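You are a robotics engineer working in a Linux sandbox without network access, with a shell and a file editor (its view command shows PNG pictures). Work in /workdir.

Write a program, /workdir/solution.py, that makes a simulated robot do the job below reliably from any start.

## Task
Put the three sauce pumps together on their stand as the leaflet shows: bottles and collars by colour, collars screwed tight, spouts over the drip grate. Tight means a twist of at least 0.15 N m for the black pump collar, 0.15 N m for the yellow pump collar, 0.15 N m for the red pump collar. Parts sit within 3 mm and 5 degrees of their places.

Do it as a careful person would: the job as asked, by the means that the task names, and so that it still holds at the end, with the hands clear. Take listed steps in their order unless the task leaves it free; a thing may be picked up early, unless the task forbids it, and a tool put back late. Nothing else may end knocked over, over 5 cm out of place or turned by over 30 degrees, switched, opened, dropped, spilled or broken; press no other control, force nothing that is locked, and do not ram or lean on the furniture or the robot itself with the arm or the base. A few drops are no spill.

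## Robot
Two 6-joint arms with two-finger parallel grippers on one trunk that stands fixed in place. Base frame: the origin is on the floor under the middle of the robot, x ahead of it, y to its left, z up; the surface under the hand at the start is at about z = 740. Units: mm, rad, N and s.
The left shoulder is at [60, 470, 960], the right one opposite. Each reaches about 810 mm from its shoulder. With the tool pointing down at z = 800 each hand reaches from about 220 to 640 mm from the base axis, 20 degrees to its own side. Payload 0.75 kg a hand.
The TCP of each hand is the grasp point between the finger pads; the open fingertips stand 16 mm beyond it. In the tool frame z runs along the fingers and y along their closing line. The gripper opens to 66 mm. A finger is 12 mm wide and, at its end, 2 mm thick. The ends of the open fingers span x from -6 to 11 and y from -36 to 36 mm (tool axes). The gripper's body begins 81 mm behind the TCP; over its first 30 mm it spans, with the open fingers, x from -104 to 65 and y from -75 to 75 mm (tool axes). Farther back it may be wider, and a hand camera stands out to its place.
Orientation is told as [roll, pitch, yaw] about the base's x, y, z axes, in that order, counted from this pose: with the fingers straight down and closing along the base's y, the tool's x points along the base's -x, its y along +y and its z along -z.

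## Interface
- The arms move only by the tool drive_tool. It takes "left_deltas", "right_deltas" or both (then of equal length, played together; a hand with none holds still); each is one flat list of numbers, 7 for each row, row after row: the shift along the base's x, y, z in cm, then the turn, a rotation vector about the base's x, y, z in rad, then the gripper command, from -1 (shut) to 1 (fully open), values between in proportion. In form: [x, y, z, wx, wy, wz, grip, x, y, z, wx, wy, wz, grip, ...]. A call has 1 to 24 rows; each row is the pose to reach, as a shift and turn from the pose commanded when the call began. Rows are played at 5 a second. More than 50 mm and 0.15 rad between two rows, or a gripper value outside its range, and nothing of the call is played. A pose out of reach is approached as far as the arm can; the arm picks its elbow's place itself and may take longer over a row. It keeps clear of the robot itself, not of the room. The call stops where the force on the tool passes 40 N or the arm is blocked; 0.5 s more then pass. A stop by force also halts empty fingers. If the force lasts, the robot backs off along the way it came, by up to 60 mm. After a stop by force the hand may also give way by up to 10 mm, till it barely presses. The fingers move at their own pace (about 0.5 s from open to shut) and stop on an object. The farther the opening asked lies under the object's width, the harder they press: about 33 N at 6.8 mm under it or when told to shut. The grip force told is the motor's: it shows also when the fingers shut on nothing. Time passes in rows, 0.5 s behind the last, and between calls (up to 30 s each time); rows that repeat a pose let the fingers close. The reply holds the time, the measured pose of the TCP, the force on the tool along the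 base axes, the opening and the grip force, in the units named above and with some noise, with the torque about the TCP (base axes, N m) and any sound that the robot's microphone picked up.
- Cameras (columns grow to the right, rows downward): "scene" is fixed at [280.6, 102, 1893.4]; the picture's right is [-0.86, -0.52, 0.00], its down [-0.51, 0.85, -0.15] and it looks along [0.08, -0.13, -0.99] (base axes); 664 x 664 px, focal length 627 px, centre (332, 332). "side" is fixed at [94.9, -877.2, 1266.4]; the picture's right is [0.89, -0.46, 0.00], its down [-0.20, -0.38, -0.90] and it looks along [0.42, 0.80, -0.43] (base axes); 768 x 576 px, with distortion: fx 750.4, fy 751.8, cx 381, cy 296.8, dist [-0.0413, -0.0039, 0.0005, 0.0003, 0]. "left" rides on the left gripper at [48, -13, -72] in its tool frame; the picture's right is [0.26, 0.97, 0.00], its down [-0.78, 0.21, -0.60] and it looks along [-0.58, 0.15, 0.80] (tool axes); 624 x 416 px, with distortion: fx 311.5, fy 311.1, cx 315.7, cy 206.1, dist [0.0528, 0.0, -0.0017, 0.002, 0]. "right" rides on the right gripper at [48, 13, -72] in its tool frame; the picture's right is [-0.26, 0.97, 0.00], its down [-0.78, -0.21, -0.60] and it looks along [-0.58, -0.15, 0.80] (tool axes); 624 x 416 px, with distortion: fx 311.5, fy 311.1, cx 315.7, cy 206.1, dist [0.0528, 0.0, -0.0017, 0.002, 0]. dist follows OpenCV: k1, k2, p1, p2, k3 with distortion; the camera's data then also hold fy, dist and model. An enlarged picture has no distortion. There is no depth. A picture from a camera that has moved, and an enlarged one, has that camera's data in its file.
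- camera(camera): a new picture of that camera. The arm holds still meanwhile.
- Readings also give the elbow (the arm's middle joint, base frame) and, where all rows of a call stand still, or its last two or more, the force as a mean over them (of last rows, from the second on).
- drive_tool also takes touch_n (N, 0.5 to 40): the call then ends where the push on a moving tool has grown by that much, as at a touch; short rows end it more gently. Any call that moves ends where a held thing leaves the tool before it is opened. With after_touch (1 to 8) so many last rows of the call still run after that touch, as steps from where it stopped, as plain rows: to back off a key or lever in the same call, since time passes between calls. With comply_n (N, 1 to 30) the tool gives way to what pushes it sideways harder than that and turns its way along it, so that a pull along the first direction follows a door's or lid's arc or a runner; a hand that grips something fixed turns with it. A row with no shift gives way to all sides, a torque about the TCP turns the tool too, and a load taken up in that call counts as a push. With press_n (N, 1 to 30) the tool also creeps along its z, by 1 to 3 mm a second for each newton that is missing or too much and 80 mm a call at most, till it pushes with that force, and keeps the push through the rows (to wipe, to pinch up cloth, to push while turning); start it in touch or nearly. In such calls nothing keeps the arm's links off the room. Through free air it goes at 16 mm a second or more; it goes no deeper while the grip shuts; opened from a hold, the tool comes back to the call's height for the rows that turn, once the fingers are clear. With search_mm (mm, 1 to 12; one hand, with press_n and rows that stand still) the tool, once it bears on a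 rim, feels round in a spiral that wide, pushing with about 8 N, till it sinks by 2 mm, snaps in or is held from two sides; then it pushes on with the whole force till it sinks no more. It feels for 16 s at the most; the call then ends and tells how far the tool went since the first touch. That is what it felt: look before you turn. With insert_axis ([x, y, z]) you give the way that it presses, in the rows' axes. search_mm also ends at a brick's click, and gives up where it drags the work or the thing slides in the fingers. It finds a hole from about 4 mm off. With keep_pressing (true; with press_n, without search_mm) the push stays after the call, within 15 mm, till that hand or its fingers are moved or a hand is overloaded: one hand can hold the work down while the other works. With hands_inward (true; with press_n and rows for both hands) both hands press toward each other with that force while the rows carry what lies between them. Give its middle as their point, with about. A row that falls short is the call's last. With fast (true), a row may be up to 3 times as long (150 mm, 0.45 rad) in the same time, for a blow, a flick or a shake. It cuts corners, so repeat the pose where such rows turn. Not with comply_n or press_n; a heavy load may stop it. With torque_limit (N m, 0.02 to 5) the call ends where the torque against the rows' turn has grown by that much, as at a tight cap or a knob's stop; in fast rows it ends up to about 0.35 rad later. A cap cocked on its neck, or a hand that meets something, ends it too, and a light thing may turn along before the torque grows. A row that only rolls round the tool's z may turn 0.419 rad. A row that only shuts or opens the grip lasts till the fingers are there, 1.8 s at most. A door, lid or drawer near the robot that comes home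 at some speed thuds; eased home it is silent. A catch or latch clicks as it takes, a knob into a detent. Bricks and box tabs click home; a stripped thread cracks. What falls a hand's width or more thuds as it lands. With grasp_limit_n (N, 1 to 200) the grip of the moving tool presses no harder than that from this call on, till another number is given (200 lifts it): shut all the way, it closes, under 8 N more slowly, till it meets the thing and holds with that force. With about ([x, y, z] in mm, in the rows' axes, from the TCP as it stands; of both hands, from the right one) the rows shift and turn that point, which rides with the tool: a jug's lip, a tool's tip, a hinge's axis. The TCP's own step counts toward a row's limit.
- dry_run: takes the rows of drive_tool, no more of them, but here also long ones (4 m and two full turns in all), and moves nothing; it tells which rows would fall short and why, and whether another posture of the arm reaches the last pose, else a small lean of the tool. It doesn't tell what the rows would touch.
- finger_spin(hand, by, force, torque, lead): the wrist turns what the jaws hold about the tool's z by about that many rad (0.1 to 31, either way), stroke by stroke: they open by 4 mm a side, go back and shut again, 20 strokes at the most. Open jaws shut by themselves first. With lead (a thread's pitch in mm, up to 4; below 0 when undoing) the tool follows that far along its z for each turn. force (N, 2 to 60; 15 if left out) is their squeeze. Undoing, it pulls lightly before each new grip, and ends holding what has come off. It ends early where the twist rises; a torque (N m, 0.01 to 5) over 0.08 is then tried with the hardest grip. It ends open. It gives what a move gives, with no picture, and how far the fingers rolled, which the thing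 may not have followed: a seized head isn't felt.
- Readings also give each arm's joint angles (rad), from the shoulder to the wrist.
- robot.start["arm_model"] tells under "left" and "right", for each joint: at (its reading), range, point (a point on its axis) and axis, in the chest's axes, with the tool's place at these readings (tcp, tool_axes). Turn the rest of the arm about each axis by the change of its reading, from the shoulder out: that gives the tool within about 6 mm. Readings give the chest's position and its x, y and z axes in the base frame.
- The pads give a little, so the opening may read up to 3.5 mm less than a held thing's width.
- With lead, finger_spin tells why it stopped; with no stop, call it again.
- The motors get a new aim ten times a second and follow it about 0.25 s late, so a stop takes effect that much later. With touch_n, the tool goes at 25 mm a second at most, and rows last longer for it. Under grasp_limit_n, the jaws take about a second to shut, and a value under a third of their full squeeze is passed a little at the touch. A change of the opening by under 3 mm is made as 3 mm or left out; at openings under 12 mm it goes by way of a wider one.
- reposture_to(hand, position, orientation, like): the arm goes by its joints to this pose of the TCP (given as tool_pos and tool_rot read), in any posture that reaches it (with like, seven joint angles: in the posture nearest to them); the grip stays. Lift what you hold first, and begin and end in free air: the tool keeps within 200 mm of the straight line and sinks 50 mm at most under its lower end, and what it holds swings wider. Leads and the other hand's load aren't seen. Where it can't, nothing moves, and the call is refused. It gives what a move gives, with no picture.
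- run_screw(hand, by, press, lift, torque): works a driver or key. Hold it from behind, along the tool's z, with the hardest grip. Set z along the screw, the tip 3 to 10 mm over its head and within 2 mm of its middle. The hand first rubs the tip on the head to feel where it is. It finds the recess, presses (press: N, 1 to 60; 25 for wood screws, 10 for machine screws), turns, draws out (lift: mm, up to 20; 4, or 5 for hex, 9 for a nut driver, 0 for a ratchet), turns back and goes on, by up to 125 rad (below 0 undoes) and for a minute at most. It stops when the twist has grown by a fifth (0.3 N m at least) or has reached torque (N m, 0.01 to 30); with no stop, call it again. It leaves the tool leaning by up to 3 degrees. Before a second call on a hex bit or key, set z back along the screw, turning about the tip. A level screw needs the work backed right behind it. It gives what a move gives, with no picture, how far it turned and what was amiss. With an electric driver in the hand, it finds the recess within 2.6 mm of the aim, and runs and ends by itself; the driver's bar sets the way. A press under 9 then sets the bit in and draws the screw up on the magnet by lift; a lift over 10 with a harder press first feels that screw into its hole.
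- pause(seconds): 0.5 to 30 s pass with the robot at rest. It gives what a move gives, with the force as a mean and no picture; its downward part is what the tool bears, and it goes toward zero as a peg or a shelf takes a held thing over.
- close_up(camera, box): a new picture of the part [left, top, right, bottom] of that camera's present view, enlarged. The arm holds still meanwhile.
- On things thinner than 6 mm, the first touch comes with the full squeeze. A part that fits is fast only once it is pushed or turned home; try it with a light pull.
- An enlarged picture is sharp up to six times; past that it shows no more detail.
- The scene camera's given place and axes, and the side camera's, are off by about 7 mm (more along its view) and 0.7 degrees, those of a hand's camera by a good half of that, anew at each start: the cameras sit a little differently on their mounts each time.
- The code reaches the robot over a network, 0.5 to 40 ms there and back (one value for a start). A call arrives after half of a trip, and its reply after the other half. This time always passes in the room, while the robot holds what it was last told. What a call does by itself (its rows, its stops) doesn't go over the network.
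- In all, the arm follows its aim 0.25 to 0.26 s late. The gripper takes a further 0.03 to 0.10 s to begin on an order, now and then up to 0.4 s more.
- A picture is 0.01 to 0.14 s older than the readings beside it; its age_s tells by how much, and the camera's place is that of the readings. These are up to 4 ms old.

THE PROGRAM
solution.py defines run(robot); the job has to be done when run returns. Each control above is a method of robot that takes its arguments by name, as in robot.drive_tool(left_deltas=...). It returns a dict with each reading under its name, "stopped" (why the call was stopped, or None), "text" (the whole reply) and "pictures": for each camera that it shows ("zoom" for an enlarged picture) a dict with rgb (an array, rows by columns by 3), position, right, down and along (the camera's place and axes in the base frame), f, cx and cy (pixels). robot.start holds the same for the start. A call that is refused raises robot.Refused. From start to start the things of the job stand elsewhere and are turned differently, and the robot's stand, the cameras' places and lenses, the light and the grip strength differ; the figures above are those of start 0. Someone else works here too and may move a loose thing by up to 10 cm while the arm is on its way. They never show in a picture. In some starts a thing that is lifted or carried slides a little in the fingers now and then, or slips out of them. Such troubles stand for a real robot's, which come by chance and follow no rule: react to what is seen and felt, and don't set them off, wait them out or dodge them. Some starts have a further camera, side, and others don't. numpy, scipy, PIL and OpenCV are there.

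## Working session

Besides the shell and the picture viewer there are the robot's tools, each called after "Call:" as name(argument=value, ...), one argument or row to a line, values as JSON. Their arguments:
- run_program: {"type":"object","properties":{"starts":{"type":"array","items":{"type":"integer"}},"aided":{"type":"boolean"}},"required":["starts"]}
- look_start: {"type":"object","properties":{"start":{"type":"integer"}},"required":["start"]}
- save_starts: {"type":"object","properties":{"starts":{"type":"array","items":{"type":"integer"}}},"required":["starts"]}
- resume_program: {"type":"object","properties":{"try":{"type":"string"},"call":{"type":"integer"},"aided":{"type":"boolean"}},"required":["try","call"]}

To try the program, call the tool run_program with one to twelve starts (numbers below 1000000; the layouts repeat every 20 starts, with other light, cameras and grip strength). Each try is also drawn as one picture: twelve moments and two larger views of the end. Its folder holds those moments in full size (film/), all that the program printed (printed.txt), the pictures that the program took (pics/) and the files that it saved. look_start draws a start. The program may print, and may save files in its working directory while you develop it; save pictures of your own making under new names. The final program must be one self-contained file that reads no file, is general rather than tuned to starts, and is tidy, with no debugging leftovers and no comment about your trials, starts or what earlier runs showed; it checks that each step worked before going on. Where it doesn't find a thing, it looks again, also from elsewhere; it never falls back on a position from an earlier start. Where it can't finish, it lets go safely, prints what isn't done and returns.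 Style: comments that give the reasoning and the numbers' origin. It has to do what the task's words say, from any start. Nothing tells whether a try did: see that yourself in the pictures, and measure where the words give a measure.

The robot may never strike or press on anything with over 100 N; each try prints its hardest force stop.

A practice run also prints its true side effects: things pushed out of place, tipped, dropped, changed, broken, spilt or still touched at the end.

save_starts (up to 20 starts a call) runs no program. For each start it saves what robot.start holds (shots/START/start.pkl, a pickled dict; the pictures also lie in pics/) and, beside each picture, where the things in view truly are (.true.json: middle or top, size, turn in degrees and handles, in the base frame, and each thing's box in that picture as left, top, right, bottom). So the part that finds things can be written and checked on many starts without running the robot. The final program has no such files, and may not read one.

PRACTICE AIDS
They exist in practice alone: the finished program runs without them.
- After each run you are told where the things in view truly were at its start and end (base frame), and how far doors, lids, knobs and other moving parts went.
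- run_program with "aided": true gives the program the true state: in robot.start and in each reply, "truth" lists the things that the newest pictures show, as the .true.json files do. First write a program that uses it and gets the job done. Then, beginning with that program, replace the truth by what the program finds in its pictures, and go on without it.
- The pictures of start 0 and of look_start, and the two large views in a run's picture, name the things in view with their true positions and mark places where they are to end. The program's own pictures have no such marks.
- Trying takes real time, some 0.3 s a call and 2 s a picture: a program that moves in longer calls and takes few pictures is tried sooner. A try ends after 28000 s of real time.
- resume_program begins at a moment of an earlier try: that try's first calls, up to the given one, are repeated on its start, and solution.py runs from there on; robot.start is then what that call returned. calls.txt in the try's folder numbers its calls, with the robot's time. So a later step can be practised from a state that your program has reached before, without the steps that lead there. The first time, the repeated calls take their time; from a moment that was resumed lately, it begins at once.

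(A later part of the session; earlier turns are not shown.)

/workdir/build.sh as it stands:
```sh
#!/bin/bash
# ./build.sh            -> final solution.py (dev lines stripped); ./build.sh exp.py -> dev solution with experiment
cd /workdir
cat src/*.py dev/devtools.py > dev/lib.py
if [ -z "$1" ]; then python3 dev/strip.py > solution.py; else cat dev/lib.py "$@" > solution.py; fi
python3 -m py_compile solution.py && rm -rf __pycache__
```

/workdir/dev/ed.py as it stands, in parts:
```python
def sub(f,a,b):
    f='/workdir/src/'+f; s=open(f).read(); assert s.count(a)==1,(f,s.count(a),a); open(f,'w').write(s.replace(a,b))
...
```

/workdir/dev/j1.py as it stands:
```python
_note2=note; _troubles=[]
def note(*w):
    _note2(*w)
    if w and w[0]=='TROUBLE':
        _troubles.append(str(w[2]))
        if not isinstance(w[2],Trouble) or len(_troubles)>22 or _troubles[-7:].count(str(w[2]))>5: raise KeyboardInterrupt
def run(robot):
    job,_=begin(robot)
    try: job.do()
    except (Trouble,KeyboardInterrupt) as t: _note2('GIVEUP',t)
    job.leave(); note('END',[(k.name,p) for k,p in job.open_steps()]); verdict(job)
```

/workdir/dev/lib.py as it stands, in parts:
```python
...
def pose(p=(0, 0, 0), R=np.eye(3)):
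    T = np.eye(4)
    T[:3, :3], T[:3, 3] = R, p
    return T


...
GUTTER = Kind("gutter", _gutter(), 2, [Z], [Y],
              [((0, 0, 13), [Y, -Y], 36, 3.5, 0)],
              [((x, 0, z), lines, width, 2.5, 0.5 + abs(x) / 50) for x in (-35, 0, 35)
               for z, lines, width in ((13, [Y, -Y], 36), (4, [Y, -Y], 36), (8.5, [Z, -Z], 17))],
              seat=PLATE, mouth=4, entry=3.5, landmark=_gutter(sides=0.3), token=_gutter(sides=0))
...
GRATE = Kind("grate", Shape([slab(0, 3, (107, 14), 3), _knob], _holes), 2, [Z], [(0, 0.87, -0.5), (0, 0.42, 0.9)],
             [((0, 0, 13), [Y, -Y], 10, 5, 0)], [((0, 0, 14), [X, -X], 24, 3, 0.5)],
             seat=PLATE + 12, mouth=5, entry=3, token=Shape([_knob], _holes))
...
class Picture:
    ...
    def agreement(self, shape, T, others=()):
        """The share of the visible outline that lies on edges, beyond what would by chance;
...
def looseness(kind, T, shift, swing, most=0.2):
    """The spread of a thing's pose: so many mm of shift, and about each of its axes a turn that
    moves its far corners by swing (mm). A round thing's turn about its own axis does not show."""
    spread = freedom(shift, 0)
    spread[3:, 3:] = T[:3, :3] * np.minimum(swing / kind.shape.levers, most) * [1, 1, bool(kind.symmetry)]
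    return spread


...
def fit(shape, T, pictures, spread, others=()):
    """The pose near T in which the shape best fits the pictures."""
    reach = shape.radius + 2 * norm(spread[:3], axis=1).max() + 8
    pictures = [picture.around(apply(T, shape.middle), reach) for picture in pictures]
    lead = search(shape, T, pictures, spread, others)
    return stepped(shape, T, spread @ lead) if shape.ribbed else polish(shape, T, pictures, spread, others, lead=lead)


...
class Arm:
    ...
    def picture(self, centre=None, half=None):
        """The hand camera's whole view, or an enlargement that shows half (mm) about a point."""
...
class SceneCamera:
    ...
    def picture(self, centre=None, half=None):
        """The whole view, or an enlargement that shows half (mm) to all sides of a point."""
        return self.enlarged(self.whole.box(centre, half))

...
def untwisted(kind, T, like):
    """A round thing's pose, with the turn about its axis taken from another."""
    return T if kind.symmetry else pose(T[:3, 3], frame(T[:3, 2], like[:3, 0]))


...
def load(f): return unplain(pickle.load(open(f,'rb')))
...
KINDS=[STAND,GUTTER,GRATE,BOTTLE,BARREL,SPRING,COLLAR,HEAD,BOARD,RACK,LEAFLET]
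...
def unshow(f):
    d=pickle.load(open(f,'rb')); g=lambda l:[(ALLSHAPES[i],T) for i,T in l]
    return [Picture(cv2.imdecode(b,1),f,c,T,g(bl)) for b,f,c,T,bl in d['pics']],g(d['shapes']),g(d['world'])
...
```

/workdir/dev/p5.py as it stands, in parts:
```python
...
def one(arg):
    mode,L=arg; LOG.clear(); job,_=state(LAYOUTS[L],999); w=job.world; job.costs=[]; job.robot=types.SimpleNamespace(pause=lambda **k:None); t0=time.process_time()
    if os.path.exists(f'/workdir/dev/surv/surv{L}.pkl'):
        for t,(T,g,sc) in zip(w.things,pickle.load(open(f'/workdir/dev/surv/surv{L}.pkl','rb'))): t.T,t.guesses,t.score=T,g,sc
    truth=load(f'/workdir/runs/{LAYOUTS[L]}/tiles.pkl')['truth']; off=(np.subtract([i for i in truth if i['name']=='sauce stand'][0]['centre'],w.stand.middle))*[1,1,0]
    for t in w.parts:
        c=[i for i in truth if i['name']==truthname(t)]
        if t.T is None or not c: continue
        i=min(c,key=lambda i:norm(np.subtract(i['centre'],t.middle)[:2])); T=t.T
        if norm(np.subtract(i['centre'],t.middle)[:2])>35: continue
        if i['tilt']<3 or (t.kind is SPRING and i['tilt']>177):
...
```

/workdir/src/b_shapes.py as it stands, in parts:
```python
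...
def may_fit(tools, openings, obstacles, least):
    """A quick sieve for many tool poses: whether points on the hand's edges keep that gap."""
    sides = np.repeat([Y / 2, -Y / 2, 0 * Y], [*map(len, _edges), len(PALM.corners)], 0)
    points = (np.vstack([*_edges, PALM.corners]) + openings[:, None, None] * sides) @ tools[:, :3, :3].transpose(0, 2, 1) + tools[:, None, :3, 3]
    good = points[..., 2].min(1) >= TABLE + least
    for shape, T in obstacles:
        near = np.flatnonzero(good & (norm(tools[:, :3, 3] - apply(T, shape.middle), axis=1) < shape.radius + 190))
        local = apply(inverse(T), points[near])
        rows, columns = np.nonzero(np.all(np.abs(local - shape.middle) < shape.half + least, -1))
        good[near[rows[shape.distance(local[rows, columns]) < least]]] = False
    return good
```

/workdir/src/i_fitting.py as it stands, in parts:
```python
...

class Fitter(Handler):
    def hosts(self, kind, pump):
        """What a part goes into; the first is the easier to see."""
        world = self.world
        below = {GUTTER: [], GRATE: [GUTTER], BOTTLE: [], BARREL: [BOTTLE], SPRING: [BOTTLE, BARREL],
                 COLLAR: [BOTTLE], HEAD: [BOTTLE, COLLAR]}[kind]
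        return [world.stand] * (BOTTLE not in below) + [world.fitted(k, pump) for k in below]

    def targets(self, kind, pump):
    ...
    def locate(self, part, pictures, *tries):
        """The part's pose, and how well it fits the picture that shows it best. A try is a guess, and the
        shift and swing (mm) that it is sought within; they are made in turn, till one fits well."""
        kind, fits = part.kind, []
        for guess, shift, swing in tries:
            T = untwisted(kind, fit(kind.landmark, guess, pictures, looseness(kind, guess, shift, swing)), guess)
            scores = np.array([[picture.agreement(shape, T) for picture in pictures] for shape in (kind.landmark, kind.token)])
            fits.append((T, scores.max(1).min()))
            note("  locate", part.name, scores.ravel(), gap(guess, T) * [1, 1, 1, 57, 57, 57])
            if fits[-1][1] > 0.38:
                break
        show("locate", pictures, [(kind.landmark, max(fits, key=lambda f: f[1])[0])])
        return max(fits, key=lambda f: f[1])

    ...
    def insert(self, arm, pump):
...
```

```bash
cd /workdir; cat src/c_vision.py
```

```text
# ---------------------------------------------------------------------------
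# Pictures, and fitting shapes to their edges
# ---------------------------------------------------------------------------

BINS = 8  # edges are told apart by their direction, in steps of 22.5 degrees
PROBES = np.array([[0.3, 0.6, 0.85, 1.35], [0.2, 0.3, 0.5, -1.0]])  # sizes of a coil's outline, and what stripes count there

# By brightness, green over red and blue over green, each 1 for the table. The bounds lie
# between the values that the things show in light and in shade.
TINTS = {"yellow": lambda r, gr, bg: (bg < 0.38) & (gr > 0.62),
         "red": lambda r, gr, bg: gr < 0.47,
         "black": lambda r, gr, bg: (r < 0.42) & (gr > 0.83) & (bg > 0.75),
         "dull": lambda r, gr, bg: (r < 0.85) & (gr > 0.83) & (bg > 0.75),  # black that mirrors the lamp
         "wood": lambda r, gr, bg: (gr > 0.6) & (gr < 0.87) & (bg > 0.45) & (bg < 0.83),
         "grey": lambda r, gr, bg: (r > 0.3) & (gr > 0.87) & (bg > 0.82),
         "any": lambda r, gr, bg: r > 0}


class Picture:
    """A picture without distortion, and the pose of its camera (x right, y down, z along)."""

    def __init__(self, rgb, focal, centre, T, blockers=()):
        self.rgb, self.focal, self.centre, self.T = rgb, focal, np.asarray(centre, float), T
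        self.size = np.array(rgb.shape[1::-1])
        self.blockers = list(blockers)  # shapes and poses of the grippers when it was taken
        self.known = []                 # shapes and poses whose own edges are accounted for,
        self.covered = []               # and those that account for all edges within them
        self.white = None               # the table's colour as this camera shows it
        self.stripes = {}               # by scale, where it shows fine stripes

    @classmethod
    def of(cls, shot, T, blockers=()):
        # The robot counts from the corner of the first pixel, the arrays from its middle.
        return cls(np.ascontiguousarray(shot["rgb"], np.uint8), shot["f"], [shot["cx"] - 0.5, shot["cy"] - 0.5], T, blockers)

    @property
    def eye(self):
        return self.T[:3, 3]

    def pixels(self, points):
        p = (np.asarray(points) - self.eye) @ self.T[:3, :3]
        return p[..., :2] / np.maximum(p[..., 2:], 1e-3) * self.focal + self.centre

    def rays(self, pixels):
        d = (np.asarray(pixels, float) - self.centre) / self.focal
        return np.concatenate([d, np.ones_like(d[..., :1])], -1) @ self.T[:3, :3].T

    def on_plane(self, pixels, point, normal=Z):
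        d = self.rays(pixels)
        return self.eye + d * ((point - self.eye) @ normal / (d @ normal))[..., None]

    def scale(self, point):
        """Pixels per mm at that point."""
        return self.focal / max((point - self.eye) @ self.T[:3, 2], 1.0)

    def inside(self, pixels, border=0):
        return np.all((pixels >= border) & (pixels <= self.size - 1 - border), -1)

    def box(self, point=None, half=None):
        """The box for an enlargement about a point. Past six times it would show nothing more."""
        if point is None:
            return [0, 0, *self.size.tolist()]
        reach = np.clip(half * self.scale(point) / self.size[1], 1 / 12, 1 / 2) * self.size
        middle = np.clip(self.pixels(point) + 0.5, reach, self.size - reach)
        return np.r_[middle - reach, middle + reach].tolist()

    def around(self, point, half):
        """The part that shows half (mm) to all sides of a point."""
        corners = self.pixels(point + half * unit(block((-1, 0, 1), (-1, 0, 1), (-1, 0, 1))) @ self.T[:3, :3].T)
        low = np.clip(corners.min(0), 0, self.size - 16).astype(int)
        high = np.clip(corners.max(0), low + 16, self.size).astype(int)
        part = Picture(self.rgb[low[1]:high[1], low[0]:high[0]], self.focal, self.centre - low, self.T, self.blockers)
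        part.known, part.covered, part.white = self.known, self.covered, self.white
        return part

    def tinted(self, tint, pixels):
        """Whether these pixels have that tint, judged by their ratios to the table's colour."""
        at = np.clip(pixels + 0.5, 0, self.size - 1).astype(int)
        r, g, b = np.moveaxis((self.soft[at[..., 1], at[..., 0]] + 4) / self.white, -1, 0)
        return TINTS[tint](r, g / r, b / g)

    def soft(self):
        return cv2.GaussianBlur(self.rgb.astype(np.float32), (0, 0), 1.0)

    def edges(self):
        """Strength (in units of the grain) and direction of the steepest change of colour.
        The logarithm makes edges in shadow count as much as those in the light, and taking
        off the surroundings' mean leaves out soft shadows and the wood's figure."""
        level = np.log(self.soft + 25)
        gx, gy = cv2.Sobel(level, -1, 1, 0, scale=1 / 8), cv2.Sobel(level, -1, 0, 1, scale=1 / 8)
        xx, yy, xy = (cv2.transform(a * b, np.full((1, 3), 1 / 3)) for a, b in ((gx, gx), (gy, gy), (gx, gy)))
        strength = np.sqrt((xx + yy) / 2 + np.hypot((xx - yy) / 2, xy))
        grain = 1.4 * np.percentile(strength[::3, ::3], 25) + 0.001
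        strength = np.maximum(strength - 0.7 * cv2.GaussianBlur(strength, (0, 0), 2.5), 0) / grain
        return strength, np.arctan2(2 * xy, xx - yy) / 2

    def nearest(self):
        """For each direction, how many quarter pixels it is to the next such edge."""
        strength, turn = self.edges
        parts = [np.int16(np.minimum(strength, 200) * 100 * f(turn)) for f in (np.cos, np.sin)]
        thin = cv2.Canny(*parts, 130, 260, L2gradient=True) > 0
        for shape, T in self.known:
            middle = apply(T, shape.middle)
            if self.inside(self.pixels(middle), -shape.radius * self.scale(middle)):
                points, normals = self.outline(shape, T, count=int(25 * shape.radius))
                wide = 1.3 * self.scale(middle)
                u, v = np.clip(self.pixels(points)[:, None, None] + 0.5 + normals[:, None, None] * np.arange(-wide, wide, 0.7)[:, None]
                               + normals[:, None, None, ::-1] * [1, -1] * np.linspace(-wide, wide, 5)[:, None, None],
                               0, self.size - 1).astype(int).T
                along = np.abs(np.cos(turn[v, u]) * normals[:, 0] + np.sin(turn[v, u]) * normals[:, 1]) > 0.9
                thin[v[along], u[along]] = False
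        cover = np.zeros(thin.shape, np.uint8)
        for shape, T in self.covered:
            for hull in shape.hulls:
                rim = cv2.convexHull(np.int32(self.pixels(apply(T, hull.points)) + 0.5))
                cv2.polylines(cv2.fillConvexPoly(cover, rim, 1), [rim], True, 1, int(2 * self.scale(T[:3, 3])) + 1)
        thin &= cover == 0
        lower = np.floor(turn * (BINS / np.pi)).astype(np.int8) % BINS
        return np.array([cv2.convertScaleAbs(cv2.distanceTransform(
            np.uint8(~(thin & ((lower == k) | (lower == (k - 1) % BINS)))), cv2.DIST_L2, 3), alpha=4) for k in range(BINS)])

    def striped(self, point):
        """From 0 to 1, where there are stripes as fine as a coil's at that distance: closing them
        over and opening them up, both by the coil's pitch of 3 mm, give different pictures."""
        pitch = int(3 * self.scale(point)) | 1
        if pitch not in self.stripes:
            level = cv2.GaussianBlur(np.log(self.rgb.astype(np.float32) + 25), (0, 0), max(pitch / 20, 0.6))
            disc = cv2.getStructuringElement(cv2.MORPH_ELLIPSE, (pitch, pitch))
            depth = (cv2.morphologyEx(level, cv2.MORPH_CLOSE, disc) - cv2.morphologyEx(level, cv2.MORPH_OPEN, disc)).mean(2)
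            grain = np.median(depth[::3, ::3])
            self.stripes[pitch] = cv2.GaussianBlur(np.clip((depth - 1.5 * grain) / (0.06 + grain), 0, 1), (0, 0), pitch / 5)
        return self.stripes[pitch]

    def at(self, layer, points):
        u, v = np.moveaxis(np.clip(self.pixels(points) + 0.5, 0, self.size - 1).astype(int), -1, 0)
        return layer[v, u]

    def visible(self, shape, T, others, count):
        """Those of so many edge points (base frame) that show, and the edges' normals in the picture."""
        points, along = shape.outline(apply(inverse(T), self.eye), count)
        points, along = apply(T, points), along @ T[:3, :3].T
        seen = self.inside(self.pixels(points), 3)
        seen[seen] = ~hidden(points[seen], self.eye, [*self.blockers, *others])
        points, along = points[seen], along[seen]
        return points, unit(self.pixels(points + 0.1 * along) - self.pixels(points))[:, ::-1] * [1, -1]

    def outline(self, shape, T, others=(), count=240):
        """The same, with more points where little of the shape shows."""
        points, normals = self.visible(shape, T, others, count)
        if 0 < len(points) < 0.35 * count:
            return self.visible(shape, T, others, int(count * min(0.45 * count / len(points), 5)))
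        return points, normals

    def move(self, M):
        """Correct the pose of the camera, and so of the fingers beside it."""
        self.T, self.blockers = M @ self.T, [(shape, M @ T) for shape, T in self.blockers]

    def agreement(self, shape, T, others=()):
        """The share of the visible outline that lies on edges, beyond what would by chance;
        for a coil, how much more striped it is within than around."""
        points, normals = self.outline(shape, T, others, 300)
        middle = apply(T, shape.middle)
        if len(points) < 50:
            return 0.0
        if shape.ribbed:
            return self.at(self.striped(middle), middle + (points - middle) * PROBES[0, :, None, None]).mean(1) @ PROBES[1]
        scale = self.scale(middle)
        aside = np.array([0, -3.5, -2, 2, 3.5])[:, None, None] * max(scale, 2)
        at = np.clip(self.pixels(points) + aside * normals + 0.5, 0, self.size - 1).astype(int)
        near = self.nearest[direction_bins(normals), at[..., 1], at[..., 0]] / 4
        on = np.exp(-0.5 * (near / np.hypot(1.1, 0.3 * scale)) ** 2).mean(1)
        return on[0] - 0.6 * on[1:].mean()

    def evidence(self, shape, T, others=()):
        """The agreement, weighted so that of two poses the one that explains more edges wins."""
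        length = len(self.visible(shape, T, others, 300)[0]) / 300 * shape.showing(apply(inverse(T), self.eye))[-1]
        return self.agreement(shape, T, others) * min(length / shape.radius / (5 if shape.ribbed else 9), 1.5) ** 0.4

    def offsets(self, pixels, normals, reach):
        """How far along each normal the most telling edge within reach lies, and how clear it is."""
        steps = np.arange(-np.ceil(reach) - 2, np.ceil(reach) + 3)
        at = (pixels[:, None] + normals[:, None] * steps[:, None]).astype(np.float32)
        sideways = (normals[:, None, ::-1] * [1.5, -1.5]).astype(np.float32)
        colours = sum(cv2.remap(self.soft, at + k * sideways, None, cv2.INTER_LINEAR, borderMode=cv2.BORDER_REPLICATE)
                      for k in (-1, 0, 1))
        change = norm(colours[:, 2:] - colours[:, :-2], axis=-1)
        strength, turn = (cv2.remap(layer, at[:, 2:-2], None, cv2.INTER_NEAREST) for layer in self.edges)
        agree = np.abs(np.cos(turn) * normals[:, :1] + np.sin(turn) * normals[:, 1:]) > 0.88
        tops = (change[:, 1:-1] >= change[:, 2:]) & (change[:, 1:-1] > change[:, :-2]) & agree & (strength > 0.7)
        clear = tops * strength / (strength + 1.5)
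        exact = steps[2:-2] + peak(change[:, :-2], change[:, 1:-1], change[:, 2:])
        best = np.arange(len(pixels)), (clear * np.exp(-2 * np.minimum((exact / reach) ** 2, 20))).argmax(1)
        return np.where(clear[best] > 0, exact[best], 0), clear[best]


def hidden(points, eye, others):
    """Which points these shapes hide from the eye, with a margin for their own uncertainty."""
    sight, behind = unit(points - eye), np.zeros(len(points), bool)
    for shape, T in others:
        near = ~behind & (norm(np.cross(sight, apply(T, shape.middle) - eye), axis=1) < shape.radius)
        if near.any():
            back = inverse(T)
            behind[near] = shape.hides(apply(back, eye), apply(back, points[near] - 2 * sight[near]), 0.5)
    return behind


def peak(before, at, after):
    """Where a parabola through three neighbouring values has its top."""
    return 0.5 * (before - after) / np.minimum(before - 2 * at + after, -1e-9)


def told_pose(shot):
    """The camera's pose as the robot tells it."""
    u, _, vt = np.linalg.svd(np.column_stack([shot["right"], shot["down"], shot["along"]]))
    return pose(shot["position"], u @ vt)


def freedom(shift, turn, axes=np.eye(3)):
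    """The spread of a pose: so many mm along, and so many rad about, each of these axes."""
    spread = np.zeros((6, 6))
    spread[:3, :3], spread[3:, 3:] = axes * shift, axes * turn
    return spread


def looseness(kind, T, shift, swing, most=0.2):
    """The spread of a thing's pose: so many mm of shift, and about each of its axes a turn that
    moves its far corners by swing (mm). A round thing's turn about its own axis does not show."""
    spread = freedom(shift, 0)
    spread[3:, 3:] = T[:3, :3] * np.minimum(swing / kind.shape.levers, most) * [1, 1, bool(kind.symmetry)]
    return spread


def stepped(shape, T, step):
    """T shifted, and turned about the shape's middle."""
    middle, R = apply(T, shape.middle), rotation(step[3:])
    return pose(middle + step[:3] + R @ (T[:3, 3] - middle), R @ T[:3, :3])


def direction_bins(normals):
    return np.round(np.arctan2(normals[:, 1], normals[:, 0]) * (BINS / np.pi)).astype(int) % BINS


def search(shape, T, pictures, spread, others=()):
    """A swarm of poses about T closes in on the one whose outline lies best on the edges,
    while the distance at which an edge still counts shrinks. It is given in units of the spread."""
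    chance = np.random.default_rng(1)
    middle = apply(T, shape.middle)
    width = max(norm(spread[:3], axis=1).max(), 0.6 * (norm(T[:3, :3].T @ spread[3:], axis=1) * shape.levers).max())
    swarm, lead = chance.normal(size=(700, 6)), np.zeros(6)
    swarm[0] = 0
    for generation, slack in enumerate(np.geomspace(max(width / 3, 0.8), 0.5, 9)):
        if generation % 3 == 0:
            best = stepped(shape, T, spread @ lead)
            views = [(picture, *picture.outline(shape, best, others, 110)) for picture in pictures]
            unturn = T @ inverse(best)
        steps = swarm @ spread.T
        turns = Rotation.from_rotvec(steps[:, 3:]).as_matrix()
        total, counted = 0, 1e-9
        for picture, points, normals in views:
            rim, middles = (apply(unturn, points) - middle) @ turns.transpose(0, 2, 1), middle + steps[:, None, :3]
            if shape.ribbed:
                total = total + sum(3 * weight * picture.at(picture.striped(middle), middles + size * rim[:, ::3]).sum(1)
                                    for size, weight in PROBES.T)
            else:
                at = np.clip(picture.pixels(middles + rim) + 0.5, 0, picture.size - 1).astype(int)
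                worth = np.exp(-0.5 * (np.arange(256) / 4 / min(np.hypot(slack * picture.scale(middle), 0.8), 25)) ** 2)
                total = total + worth[picture.nearest[direction_bins(normals), at[..., 1], at[..., 0]]].sum(1)
            counted += len(points)
        leaders = swarm[np.argsort(0.004 * (swarm**2).sum(1) - total / counted)[:30]]
        lead = leaders[0]
        a, b, c = leaders[np.int_(30 * chance.random((3, 260)) ** 1.5)]
        swarm = np.vstack([leaders, a + 0.6 * (b - c) * chance.random((260, 1))
                           + chance.normal(size=(260, 6)) * chance.random((260, 1)) * 2 * slack / width])
    return lead


def polish(shape, origin, pictures, spread, others=(), reaches=(1.5, 1.0, 0.7, 0.5, 0.4), doubt=0.0, lead=np.zeros(6)):
    """Least squares on the edges' exact places. Each picture but the first may be off sideways by
    about doubt (mm), and is moved to agree."""
    T, x = stepped(shape, origin, spread @ lead), np.r_[lead, np.zeros(2 * len(pictures))]
    for reach in reaches:
        middle = apply(T, shape.middle)
        normal, right = np.eye(len(x)), -x
        for k, picture in enumerate(pictures):
            points, normals = picture.outline(shape, T, others, 400)
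            if len(points) < 12:
                continue
            scale = picture.scale(middle)
            pixels, window = picture.pixels(points), np.hypot(reach * scale, 1.5)
            offsets, clear = picture.offsets(pixels, normals, window)
            slope = np.column_stack([((picture.pixels(points + 0.01 * d) - pixels) * normals).sum(1) for d in np.eye(3)]) * 100
            J = np.zeros((len(points), len(x)))
            J[:, :6] = np.hstack([slope, np.cross(points - middle, slope)]) @ spread
            J[:, 6 + 2 * k:8 + 2 * k] = -doubt * (k > 0) * slope @ picture.T[:3, :2]
            close = 1 / (1 + (2 * offsets / window) ** 2) ** 2
            # Neighbouring points err together: a picture counts as 30 independent ones,
            # each good to a third of a pixel and to the shape's own blur.
            weight = clear * close * (30 / 400) / (0.33**2 + (shape.blur * scale) ** 2)
            normal, right = normal + J.T @ (J * weight[:, None]), right + J.T @ (weight * offsets)
        step = np.linalg.solve(normal, right)
        x = x + step
        T = stepped(shape, origin, spread @ x[:6])
        for picture, off in zip(pictures, step[6:].reshape(-1, 2)):
            picture.move(pose(picture.T[:3, :2] @ off * doubt))
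    return T


def fit(shape, T, pictures, spread, others=()):
    """The pose near T in which the shape best fits the pictures."""
    reach = shape.radius + 2 * norm(spread[:3], axis=1).max() + 8
    pictures = [picture.around(apply(T, shape.middle), reach) for picture in pictures]
    lead = search(shape, T, pictures, spread, others)
    return stepped(shape, T, spread @ lead) if shape.ribbed else polish(shape, T, pictures, spread, others, lead=lead)


def matched(kind, guess, pictures, spread, others):
    """The pose of a loose thing near a guess, and how well it fits close pictures; the worst of
    them counts most. A coil is found by its stripes, and then exactly by its edges."""
    shapes, T = [kind.shape] * kind.shape.ribbed + [kind.landmark], guess
    for k, shape in enumerate(shapes):
        T = fit(shape, T, pictures, spread * 0.4**k, others)
    scores = [np.mean([picture.evidence(shape, T, others) for shape in shapes]) for picture in pictures]
    return (np.mean(scores) + min(scores)) / 2, T


def from_above(pictures, low, high, scale):
    """What pictures from one eye show of a rectangle of the table, as one picture looking
    straight down, in which a flat thing has the same size everywhere."""
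    eye, size = pictures[0].eye, np.int_(np.subtract(high, low)[::-1] * scale)
    view = Picture(np.zeros((size[1], size[0], 3), np.uint8), scale * (eye[2] - TABLE), scale * (high - eye[:2])[::-1],
                   pose(eye, frame(-Z, -Y)), pictures[0].blockers)
    for picture in pictures:
        corners = np.float32([[0, 0], [1, 0], [1, 1], [0, 1]]) * picture.size * 0.2 + picture.size * 0.4
        H = cv2.getPerspectiveTransform(np.float32(corners), np.float32(view.pixels(eye + picture.rays(corners))))
        shrink = picture.scale(np.r_[np.add(low, high) / 2, TABLE]) / scale
        source = cv2.GaussianBlur(picture.rgb, (0, 0), 0.4 * shrink) if shrink > 1.5 else picture.rgb
        covered = cv2.warpPerspective(np.ones(source.shape[:2], np.uint8), H, size, flags=cv2.INTER_NEAREST) > 0
        view.rgb[covered] = cv2.warpPerspective(source, H, size, flags=cv2.INTER_CUBIC, borderMode=cv2.BORDER_REPLICATE)[covered]
    colours = view.rgb[::5, ::5].reshape(-1, 3)
    view.white = np.median(colours[colours[:, 2] >= np.percentile(colours[colours[:, 0] > 0, 2], 65)], 0) + 4.0
    return view


def resting(kind, up, at, step, all_round=False):
    """The kind's poses on the table with its middle at a place, turned in steps of this angle
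    (all round, or until they look the same again)."""
    R = frame(up, Y if abs(unit(up)[1]) < 0.9 else X).T
    middle = np.r_[at, TABLE - ((kind.shape.corners - kind.shape.middle) @ R[2]).min()]
    period = 2 * np.pi / (kind.symmetry or 1e9) if abs(R[2, 2]) > 0.999 and not all_round else 2 * np.pi
    return [pose(middle - rz(yaw) @ R @ kind.shape.middle, rz(yaw) @ R)
            for yaw in np.linspace(0, period, 1 + int(period / step), endpoint=False)]


def spot(view, kind, tint, rests, at, half, count):
    """For each rest, the likeliest poses of a kind within half (mm) of a place in a view from
    above, with their scores: its outline is slid over the edges in steps of 2 mm."""
    centre = np.r_[at, TABLE]
    scale = view.scale(centre)
    cells, spare = int(half / 2), int(kind.shape.radius * 0.65) + 6
    grid = np.arange(-cells - spare, cells + spare + 1) * 2.0
    part = view.around(centre, grid[-1])
    u, v = np.clip(np.int_(part.pixels(centre)[:, None] + grid * scale + 0.5), 0, part.size[:, None] - 1)
    worth = np.uint8(250 * np.exp(-0.5 * (np.arange(256) / 4 / scale / 1.6) ** 2))
    # In a tangle of edges anything fits, so part of what fits by chance is taken off.
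    maps = [np.int16(m) - 0.6 * cv2.GaussianBlur(m, (0, 0), 3.5) for m in worth[part.nearest[:, v[:, None], u]]]
    off_colour = ~part.tinted(tint, np.stack(np.meshgrid(u, v), -1))
    if off_colour.mean() > 0.999:
        return []
    if kind.shape.ribbed:
        maps = [250 * part.striped(centre)[v[:, None], u]]
    windows = np.lib.stride_tricks.sliding_window_view(np.int16([*maps, off_colour]), (2 * cells + 1,) * 2, (1, 2))
    origin, found = view.pixels(centre), []

    def cells_of(pixels):
        return np.clip(np.round((pixels - origin) / scale / 2).astype(int) + spare, 0, 2 * spare).T[::-1]

    for rest in rests:
        poses = resting(kind, rest, at, 4.5 / kind.shape.radius)
        best, which = np.full(windows.shape[-2:], -1.0), np.zeros(windows.shape[-2:], int)
        for k, T in enumerate(poses):
            points, along = kind.shape.outline(apply(inverse(T), view.eye), 64 if kind.shape.radius < 100 else 110)
            pixels, ahead = view.pixels(apply(T, [points, points + 0.1 * along]))
            if kind.shape.ribbed:
                middle = view.pixels(apply(T, kind.shape.middle))
                score = sum(weight * windows[(0, *cells_of(middle + size * (pixels - middle)))].mean(0) for size, weight in PROBES.T) / 250
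            else:
                bins = direction_bins((ahead - pixels)[:, ::-1] * [1, -1])
                score = windows[(bins, *cells_of(pixels))].sum(0, dtype=np.int16) / (250 * len(points))
            if tint != "any":
                score -= 0.5 * windows[(BINS, *cells_of(view.pixels(apply(T, kind.shape.core))))].mean(0)
            which[score > best], best = k, np.maximum(best, score)
        rows, columns = np.nonzero(best == cv2.dilate(best, np.ones((7, 7))))
        for k in np.argsort(-best[rows, columns])[:count]:
            T = poses[which[rows[k], columns[k]]]
            middle = apply(T, kind.shape.middle)
            moved = view.on_plane(view.pixels(middle) + 2 * scale * (np.array([columns[k], rows[k]]) - cells), middle)
            found.append((best[rows[k], columns[k]], shifted(T, moved - middle)))
    return found
```

```bash
cd /workdir; cat dev/sh.py; python3 dev/sh.py 052_start98 79 81 94 118
```

```text
import sys,glob,cv2,numpy as np
run=sys.argv[1]; ims=[]
for n in sys.argv[2:]:
    for f in sorted(glob.glob(f'/workdir/runs/{run}/show/{int(n):04d}_*.jpg')):
        im=cv2.imread(f)
        for k in range(0,im.shape[1],624):
            p=im[:416,k:k+624].copy(); cv2.putText(p,f.split('/')[-1][:-4],(4,16),0,.55,(255,255,255),2); ims.append(cv2.copyMakeBorder(p,0,416-p.shape[0],0,624-p.shape[1],0))
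cols=2 if len(ims)<=4 else 3
while len(ims)%cols: ims.append(0*ims[0])
cv2.imwrite('/workdir/pics/a.png',np.vstack([np.hstack(ims[k:k+cols]) for k in range(0,len(ims),cols)]))
```

View /workdir/pics/a.png

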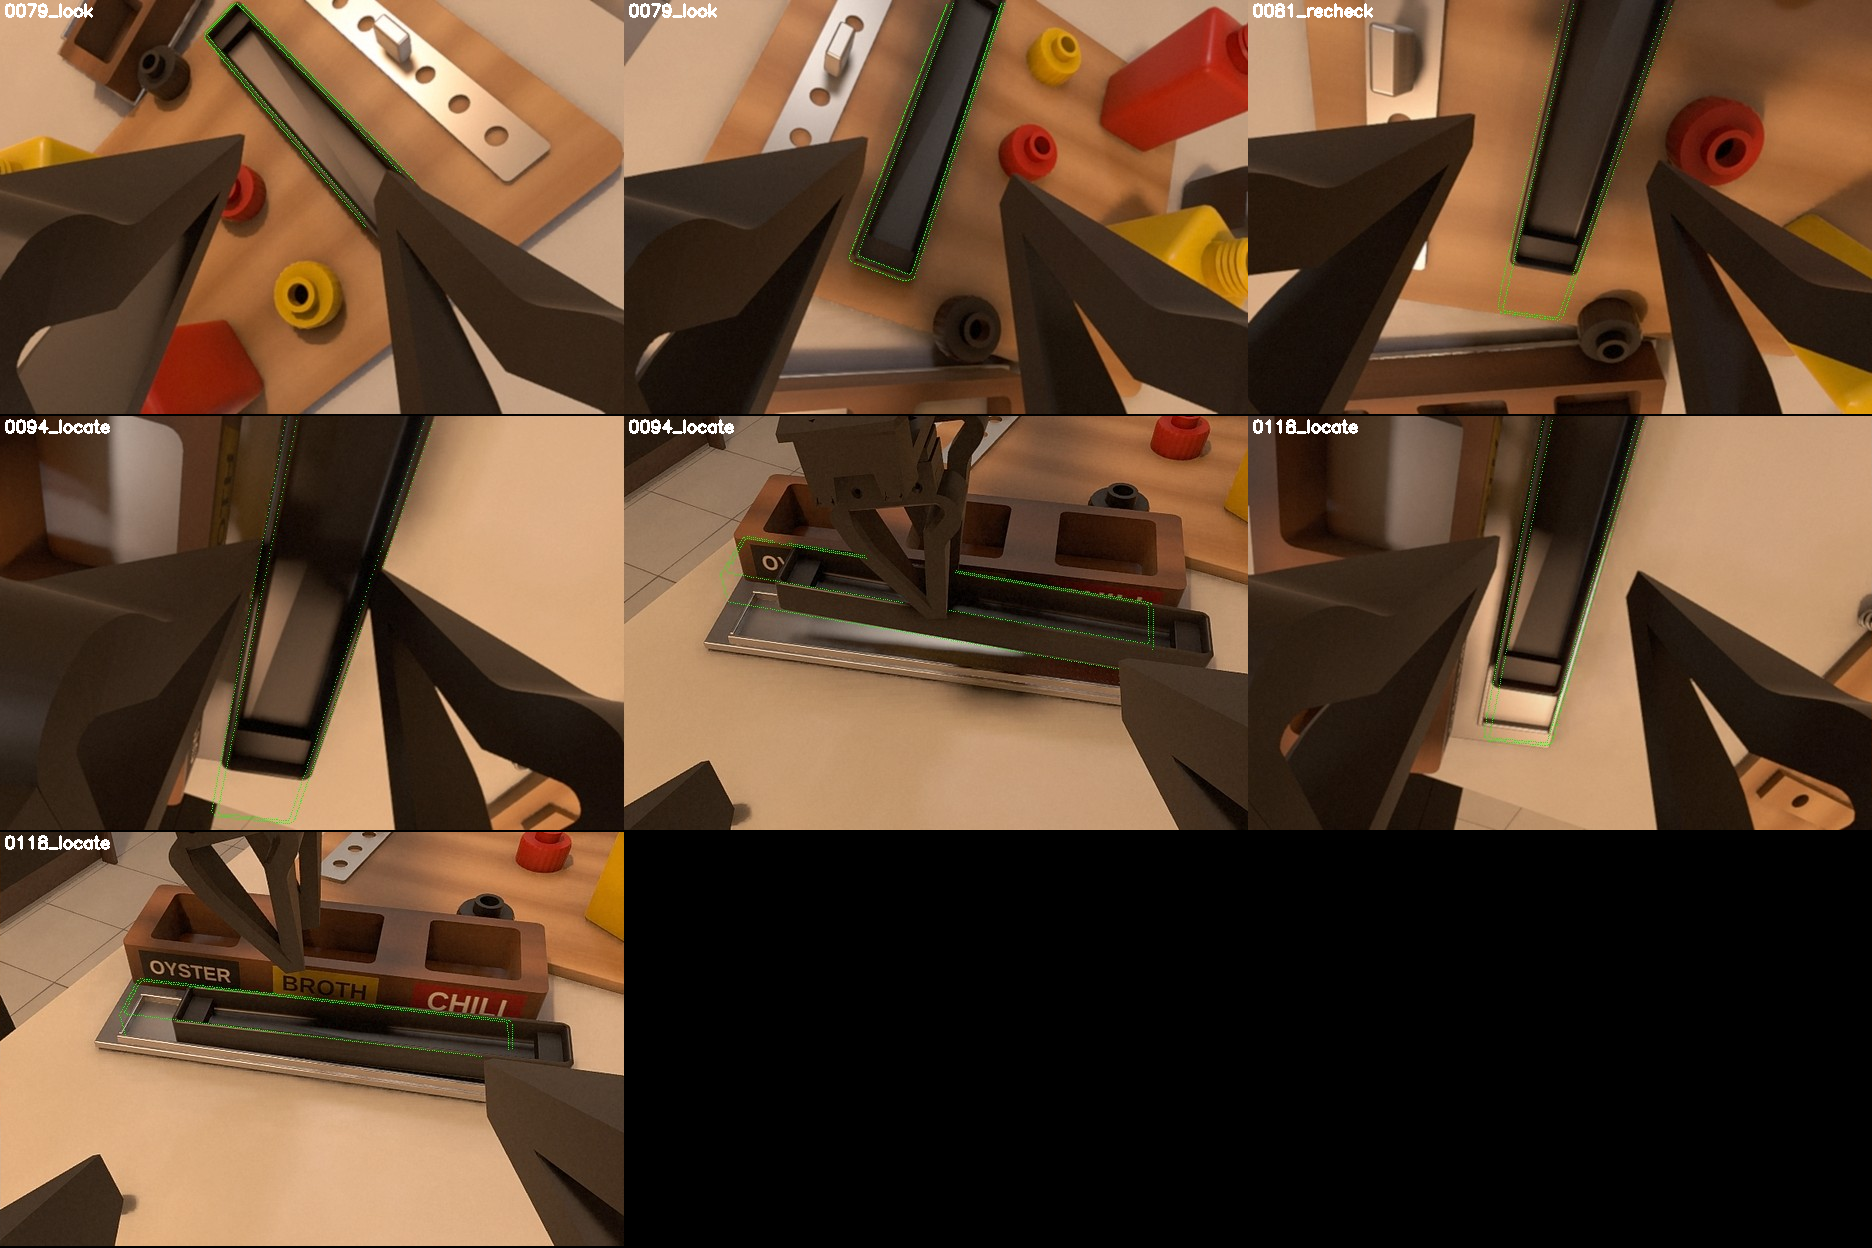

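```bash
cd /workdir; cat > dev/g2.py <<'E'
from off import *
import time
for run in sorted(glob.glob('/workdir/runs/052_*'))+sorted(glob.glob('/workdir/runs/048_*')):
    o=[]
    for f in sorted(glob.glob(run+'/show/*_recheck.pkl')+glob.glob(run+'/show/*_locate.pkl')):
        if int(os.path.basename(f)[:4])>230: break
        d=pickle.load(open(f,'rb'))
        if not d['shapes'] or d['shapes'][0][0] not in (1,2): continue
        K=KINDS[d['shapes'][0][0]]
        P,S,W=unshow(f); T=S[0][1]
        if K is GRATE:
            for p in P: p.blockers=[b for b in p.blockers if b[0] is not GUTTER.shape]
        mm=np.arange(-100,101); t0=time.process_time()
        sc=np.array([np.mean([p.agreement(K.token,T@pose(X*m)) for p in P]) for m in mm]); t=time.process_time()-t0
        near=sc[abs(mm)<=2].max(); far=np.where(abs(mm)>4,sc,-1)
        o.append(f"{K.name[:2]}{'R' if 'recheck' in f else ''} {near:.2f}/{far.max():.2f}@{mm[far.argmax()]}"+('!!' if far.max()>near else ''))
    print(run[-7:],f'{t:.1f}s',' | '.join(o))
E
python3 dev/g2.py
```

```text
start82 0.6s guR 0.56/0.54@-10 | gu 0.57/0.38@-10 | gu 0.61/0.39@-10 | gu 0.57/0.28@-21 | grR 0.74/0.59@-56 | gr 0.64/0.52@-84 | gr 0.63/0.47@-84 | gr 0.65/0.42@-84
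start89 0.7s guR 0.69/0.54@-24 | gu 0.55/0.32@-15 | gu 0.44/0.34@5 | gu 0.13/0.33@12!! | guR 0.29/0.57@-32!! | gu 0.46/0.31@33 | gu 0.51/0.33@11 | gu 0.64/0.47@-32 | grR 0.66/0.48@56 | gr 0.51/0.36@85 | gr 0.53/0.36@84 | gr 0.43/0.27@57
start90 0.7s guR 0.57/0.50@-22 | gu 0.56/0.34@-14 | gu 0.63/0.28@-11 | gu 0.54/0.26@-6 | grR 0.77/0.60@-56 | gr 0.70/0.50@-56 | gr 0.66/0.46@-56 | gr 0.59/0.43@-56
start93 0.7s guR 0.64/0.76@50!! | gu 0.60/0.27@-25 | gu 0.57/0.27@-11 | gu 0.55/0.29@-21 | grR 0.72/0.60@-56 | gr 0.59/0.54@-56 | gr 0.62/0.49@-56 | gr 0.60/0.36@-56
start96 0.8s guR 0.68/0.46@-11 | gu 0.45/0.35@5 | gu 0.40/0.30@5 | gu 0.44/0.31@17 | guR 0.54/0.70@9!! | grR 0.67/0.50@-56 | gr 0.56/0.40@-84 | gr 0.60/0.40@-84
start98 0.8s guR 0.50/0.70@-33!! | gu 0.09/0.49@-28!! | gu 0.11/0.53@-28!! | gu 0.25/0.47@-32!! | grR 0.68/0.54@-56 | gr 0.59/0.43@-84 | gr 0.60/0.37@-56 | gr 0.59/0.35@-56 | grR 0.59/0.40@56 | gr 0.51/0.33@83 | gr 0.59/0.39@84 | gr 0.63/0.35@56
start20 0.7s gu 0.60/0.30@-12 | gu 0.40/0.28@-9 | gu 0.58/0.32@-7 | gr 0.58/0.40@56 | gr 0.56/0.41@56 | gr 0.62/0.43@56
start21 0.7s gu 0.23/0.40@-5!! | gu 0.46/0.27@23 | gu 0.60/0.24@22 | gr 0.16/0.25@-25!! | gr 0.13/0.14@-5!! | gr 0.10/0.18@-27!! | gr 0.09/0.14@-28!!
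start22 0.7s gu 0.64/0.33@-12 | gu 0.48/0.34@23 | gu 0.45/0.26@-22 | gr 0.58/0.46@-84 | gr 0.60/0.41@-84 | gr 0.46/0.33@-56
start23 0.7s 
start24 0.7s gu 0.44/0.29@24 | gu 0.44/0.28@24 | gu 0.57/0.31@9 | gr 0.58/0.36@84 | gr 0.59/0.33@84 | gr 0.53/0.31@56
start26 0.7s gu 0.63/0.30@21 | gu 0.54/0.27@23 | gu 0.38/0.25@7 | gr 0.59/0.44@56 | gr 0.56/0.37@56 | gr 0.53/0.35@56
```

```bash
cd /workdir; for d in runs/012_start* runs/052_start*; do echo $d $(stat -c %w $d/trace.txt | cut -c12-19) $(stat -c %y $d/trace.txt | cut -c12-19) $(tail -1 $d/log.txt 2>/dev/null| cut -c1-30); done; free -m; nproc; df -h /workdir | tail -1; du -sh runs
```

```text
runs/012_start0 14:10:49 14:13:21
runs/012_start1 14:10:00 14:12:46
runs/012_start2 14:11:31 14:13:47
runs/012_start3 14:10:00 14:12:39
runs/012_start4 14:10:00 14:12:41
runs/012_start5 14:10:00 14:12:34
runs/012_start6 14:10:46 14:13:11
runs/012_start7 14:10:46 14:13:15
runs/012_start8 14:11:33 14:13:46
runs/012_start9 14:10:48 14:13:13
runs/052_start82 22:37:48 23:22:45 [1058 t1506 c258] END [('colla
runs/052_start89 22:37:48 23:36:31 [1444 t2015 c194] END []
runs/052_start90 22:37:47 23:27:50 [1128 t1564 c219] END [('colla
runs/052_start93 22:38:19 22:57:09 [500 t882 c170] END [('bottle'
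runs/052_start96 22:38:21 23:56:01 [1962 t2550 c246] END []
runs/052_start98 22:37:48 22:50:51 [474 t614 c82] END [('grate',
               total        used        free      shared  buff/cache   available
Mem:            3984         356        3378          13         498        3628
Swap:              0           0           0
2
/dev/vda        252G  7.0G   75G   9% /
5.3G	runs
```

```bash
cd /workdir; cat > /tmp/e.py <<'E'
import sys; sys.path.insert(0,'/workdir/dev')
from ed import *
sub('src/i_fitting.py','''            T = untwisted(kind, fit(kind.landmark, guess, pictures, looseness(kind, guess, shift, swing)), guess)
''','''            spread = looseness(kind, guess, shift, swing)
            T = untwisted(kind, fit(kind.landmark, guess, pictures, spread), guess)
            if kind is GUTTER and len(pictures) > 1 and abs(mm := slid(kind, T, pictures)) > 2:
                T = fit(kind.landmark, T @ pose(X * mm), pictures, spread / 2)
''')
sub('src/i_fitting.py','''class Fitter(Handler):''','''def slid(kind, T, pictures):
    """How far along its length a long part lies from where its sides fit. Another place must be clearly better."""
    return max(range(-100, 101), key=lambda mm: np.mean([picture.agreement(kind.token, T @ pose(X * mm)) for picture in pictures])
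               + 0.1 * (abs(mm) <= 2))


class Fitter(Handler):''')
E
python3 /tmp/e.py; ./build.sh dev/j1.py; cat dev/ed.py; /usr/bin/time -v python3 - <<'E' 2>&1 | grep -e Maxim -e stand
import sys; sys.path.insert(0,'/workdir/dev')
import p5
print(p5.one(('0',1)))
E
```

```text
def sub(f,a,b):
    f='/workdir/src/'+f; s=open(f).read(); assert s.count(a)==1,(f,s.count(a),a); open(f,'w').write(s.replace(a,b))
def between(f,a,b,new):
    "replace from the start of a up to (not including) b"
    f='/workdir/src/'+f; s=open(f).read(); assert s.count(a)==1,(f,s.count(a),a); i=s.index(a); j=s.index(b,i+1) if b else len(s); open(f,'w').write(s[:i]+new+s[j:])Traceback (most recent call last):
  File "/tmp/e.py", line 3, in <module>
    sub('src/i_fitting.py','''            T = untwisted(kind, fit(kind.landmark, guess, pictures, looseness(kind, guess, shift, swing)), guess)
    ~~~^^^^^^^^^^^^^^^^^^^^^^^^^^^^^^^^^^^^^^^^^^^^^^^^^^^^^^^^^^^^^^^^^^^^^^^^^^^^^^^^^^^^^^^^^^^^^^^^^^^^^^^^^^^^^^^^^^^^^^^^^^^^^^^^^^^^^^^^
    ''','''            spread = looseness(kind, guess, shift, swing)
    ^^^^^^^^^^^^^^^^^^^^^^^^^^^^^^^^^^^^^^^^^^^^^^^^^^^^^^^^^^^^^^^^
    ...<2 lines>...
                    T = fit(kind.landmark, T @ pose(X * mm), pictures, spread / 2)
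                    ^^^^^^^^^^^^^^^^^^^^^^^^^^^^^^^^^^^^^^^^^^^^^^^^^^^^^^^^^^^^^^
    ''')
    ^^^^
  File "/workdir/dev/ed.py", line 2, in sub
    f='/workdir/src/'+f; s=open(f).read(); assert s.count(a)==1,(f,s.count(a),a); open(f,'w').write(s.replace(a,b))
                           ~~~~^^^
FileNotFoundError: [Errno 2] No such file or directory: '/workdir/src/src/i_fitting.py'
```

```bash
cd /workdir; sed -i "s#'src/#'#" /tmp/e.py; python3 /tmp/e.py; ./build.sh dev/j1.py; python3 - <<'E' 2>&1 | tail -5
import sys,resource; sys.path.insert(0,'/workdir/dev')
import p5
print(resource.getrusage(0).ru_maxrss/1024)
print(p5.one(('0',3)))
print(resource.getrusage(0).ru_maxrss/1024)
print(p5.one(('0',1)))
print(resource.getrusage(0).ru_maxrss/1024)
E
```

```text
94.84765625
3 stand [498. -21.] -91 56s reach 555 [(3.8, 'barrel'), (3.9, 'barrel')] stand[-130, 50]['head']; re head; r>[462,-550]-; stand[-130, 50]; leg
225.5546875
1 stand [454.  19.] -9 37s reach 551 [(2.6, 'barrel'), (3.5, 'head')] stand[-70, 60]; leg; re grate; l>[439,498]|; re barrel; askew13; r>[464,-126]-
579.7890625
```

```bash
cd /workdir; cat > /tmp/e.py <<'E'
import sys; sys.path.insert(0,'/workdir/dev')
from ed import *
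sub('b_shapes.py','''    sides = np.repeat([Y / 2, -Y / 2, 0 * Y]''','''    if len(tools) > 3000:  # in portions, to save memory
        return np.concatenate([may_fit(tools[k:k + 3000], openings[k:k + 3000], obstacles, least) for k in range(0, len(tools), 3000)])
    sides = np.repeat([Y / 2, -Y / 2, 0 * Y]''')
E
python3 /tmp/e.py; ./build.sh dev/j1.py; python3 - <<'E' 2>&1 | tail -5
import sys,resource; sys.path.insert(0,'/workdir/dev')
import p5
print(p5.one(('0',1)))
print(resource.getrusage(0).ru_maxrss/1024)
E
```

```text
1 stand [454.  19.] -9 49s reach 551 [(2.6, 'barrel'), (3.5, 'head')] stand[-70, 60]; leg; re grate; l>[439,498]|; re barrel; askew13; r>[464,-126]-
214.5625
```

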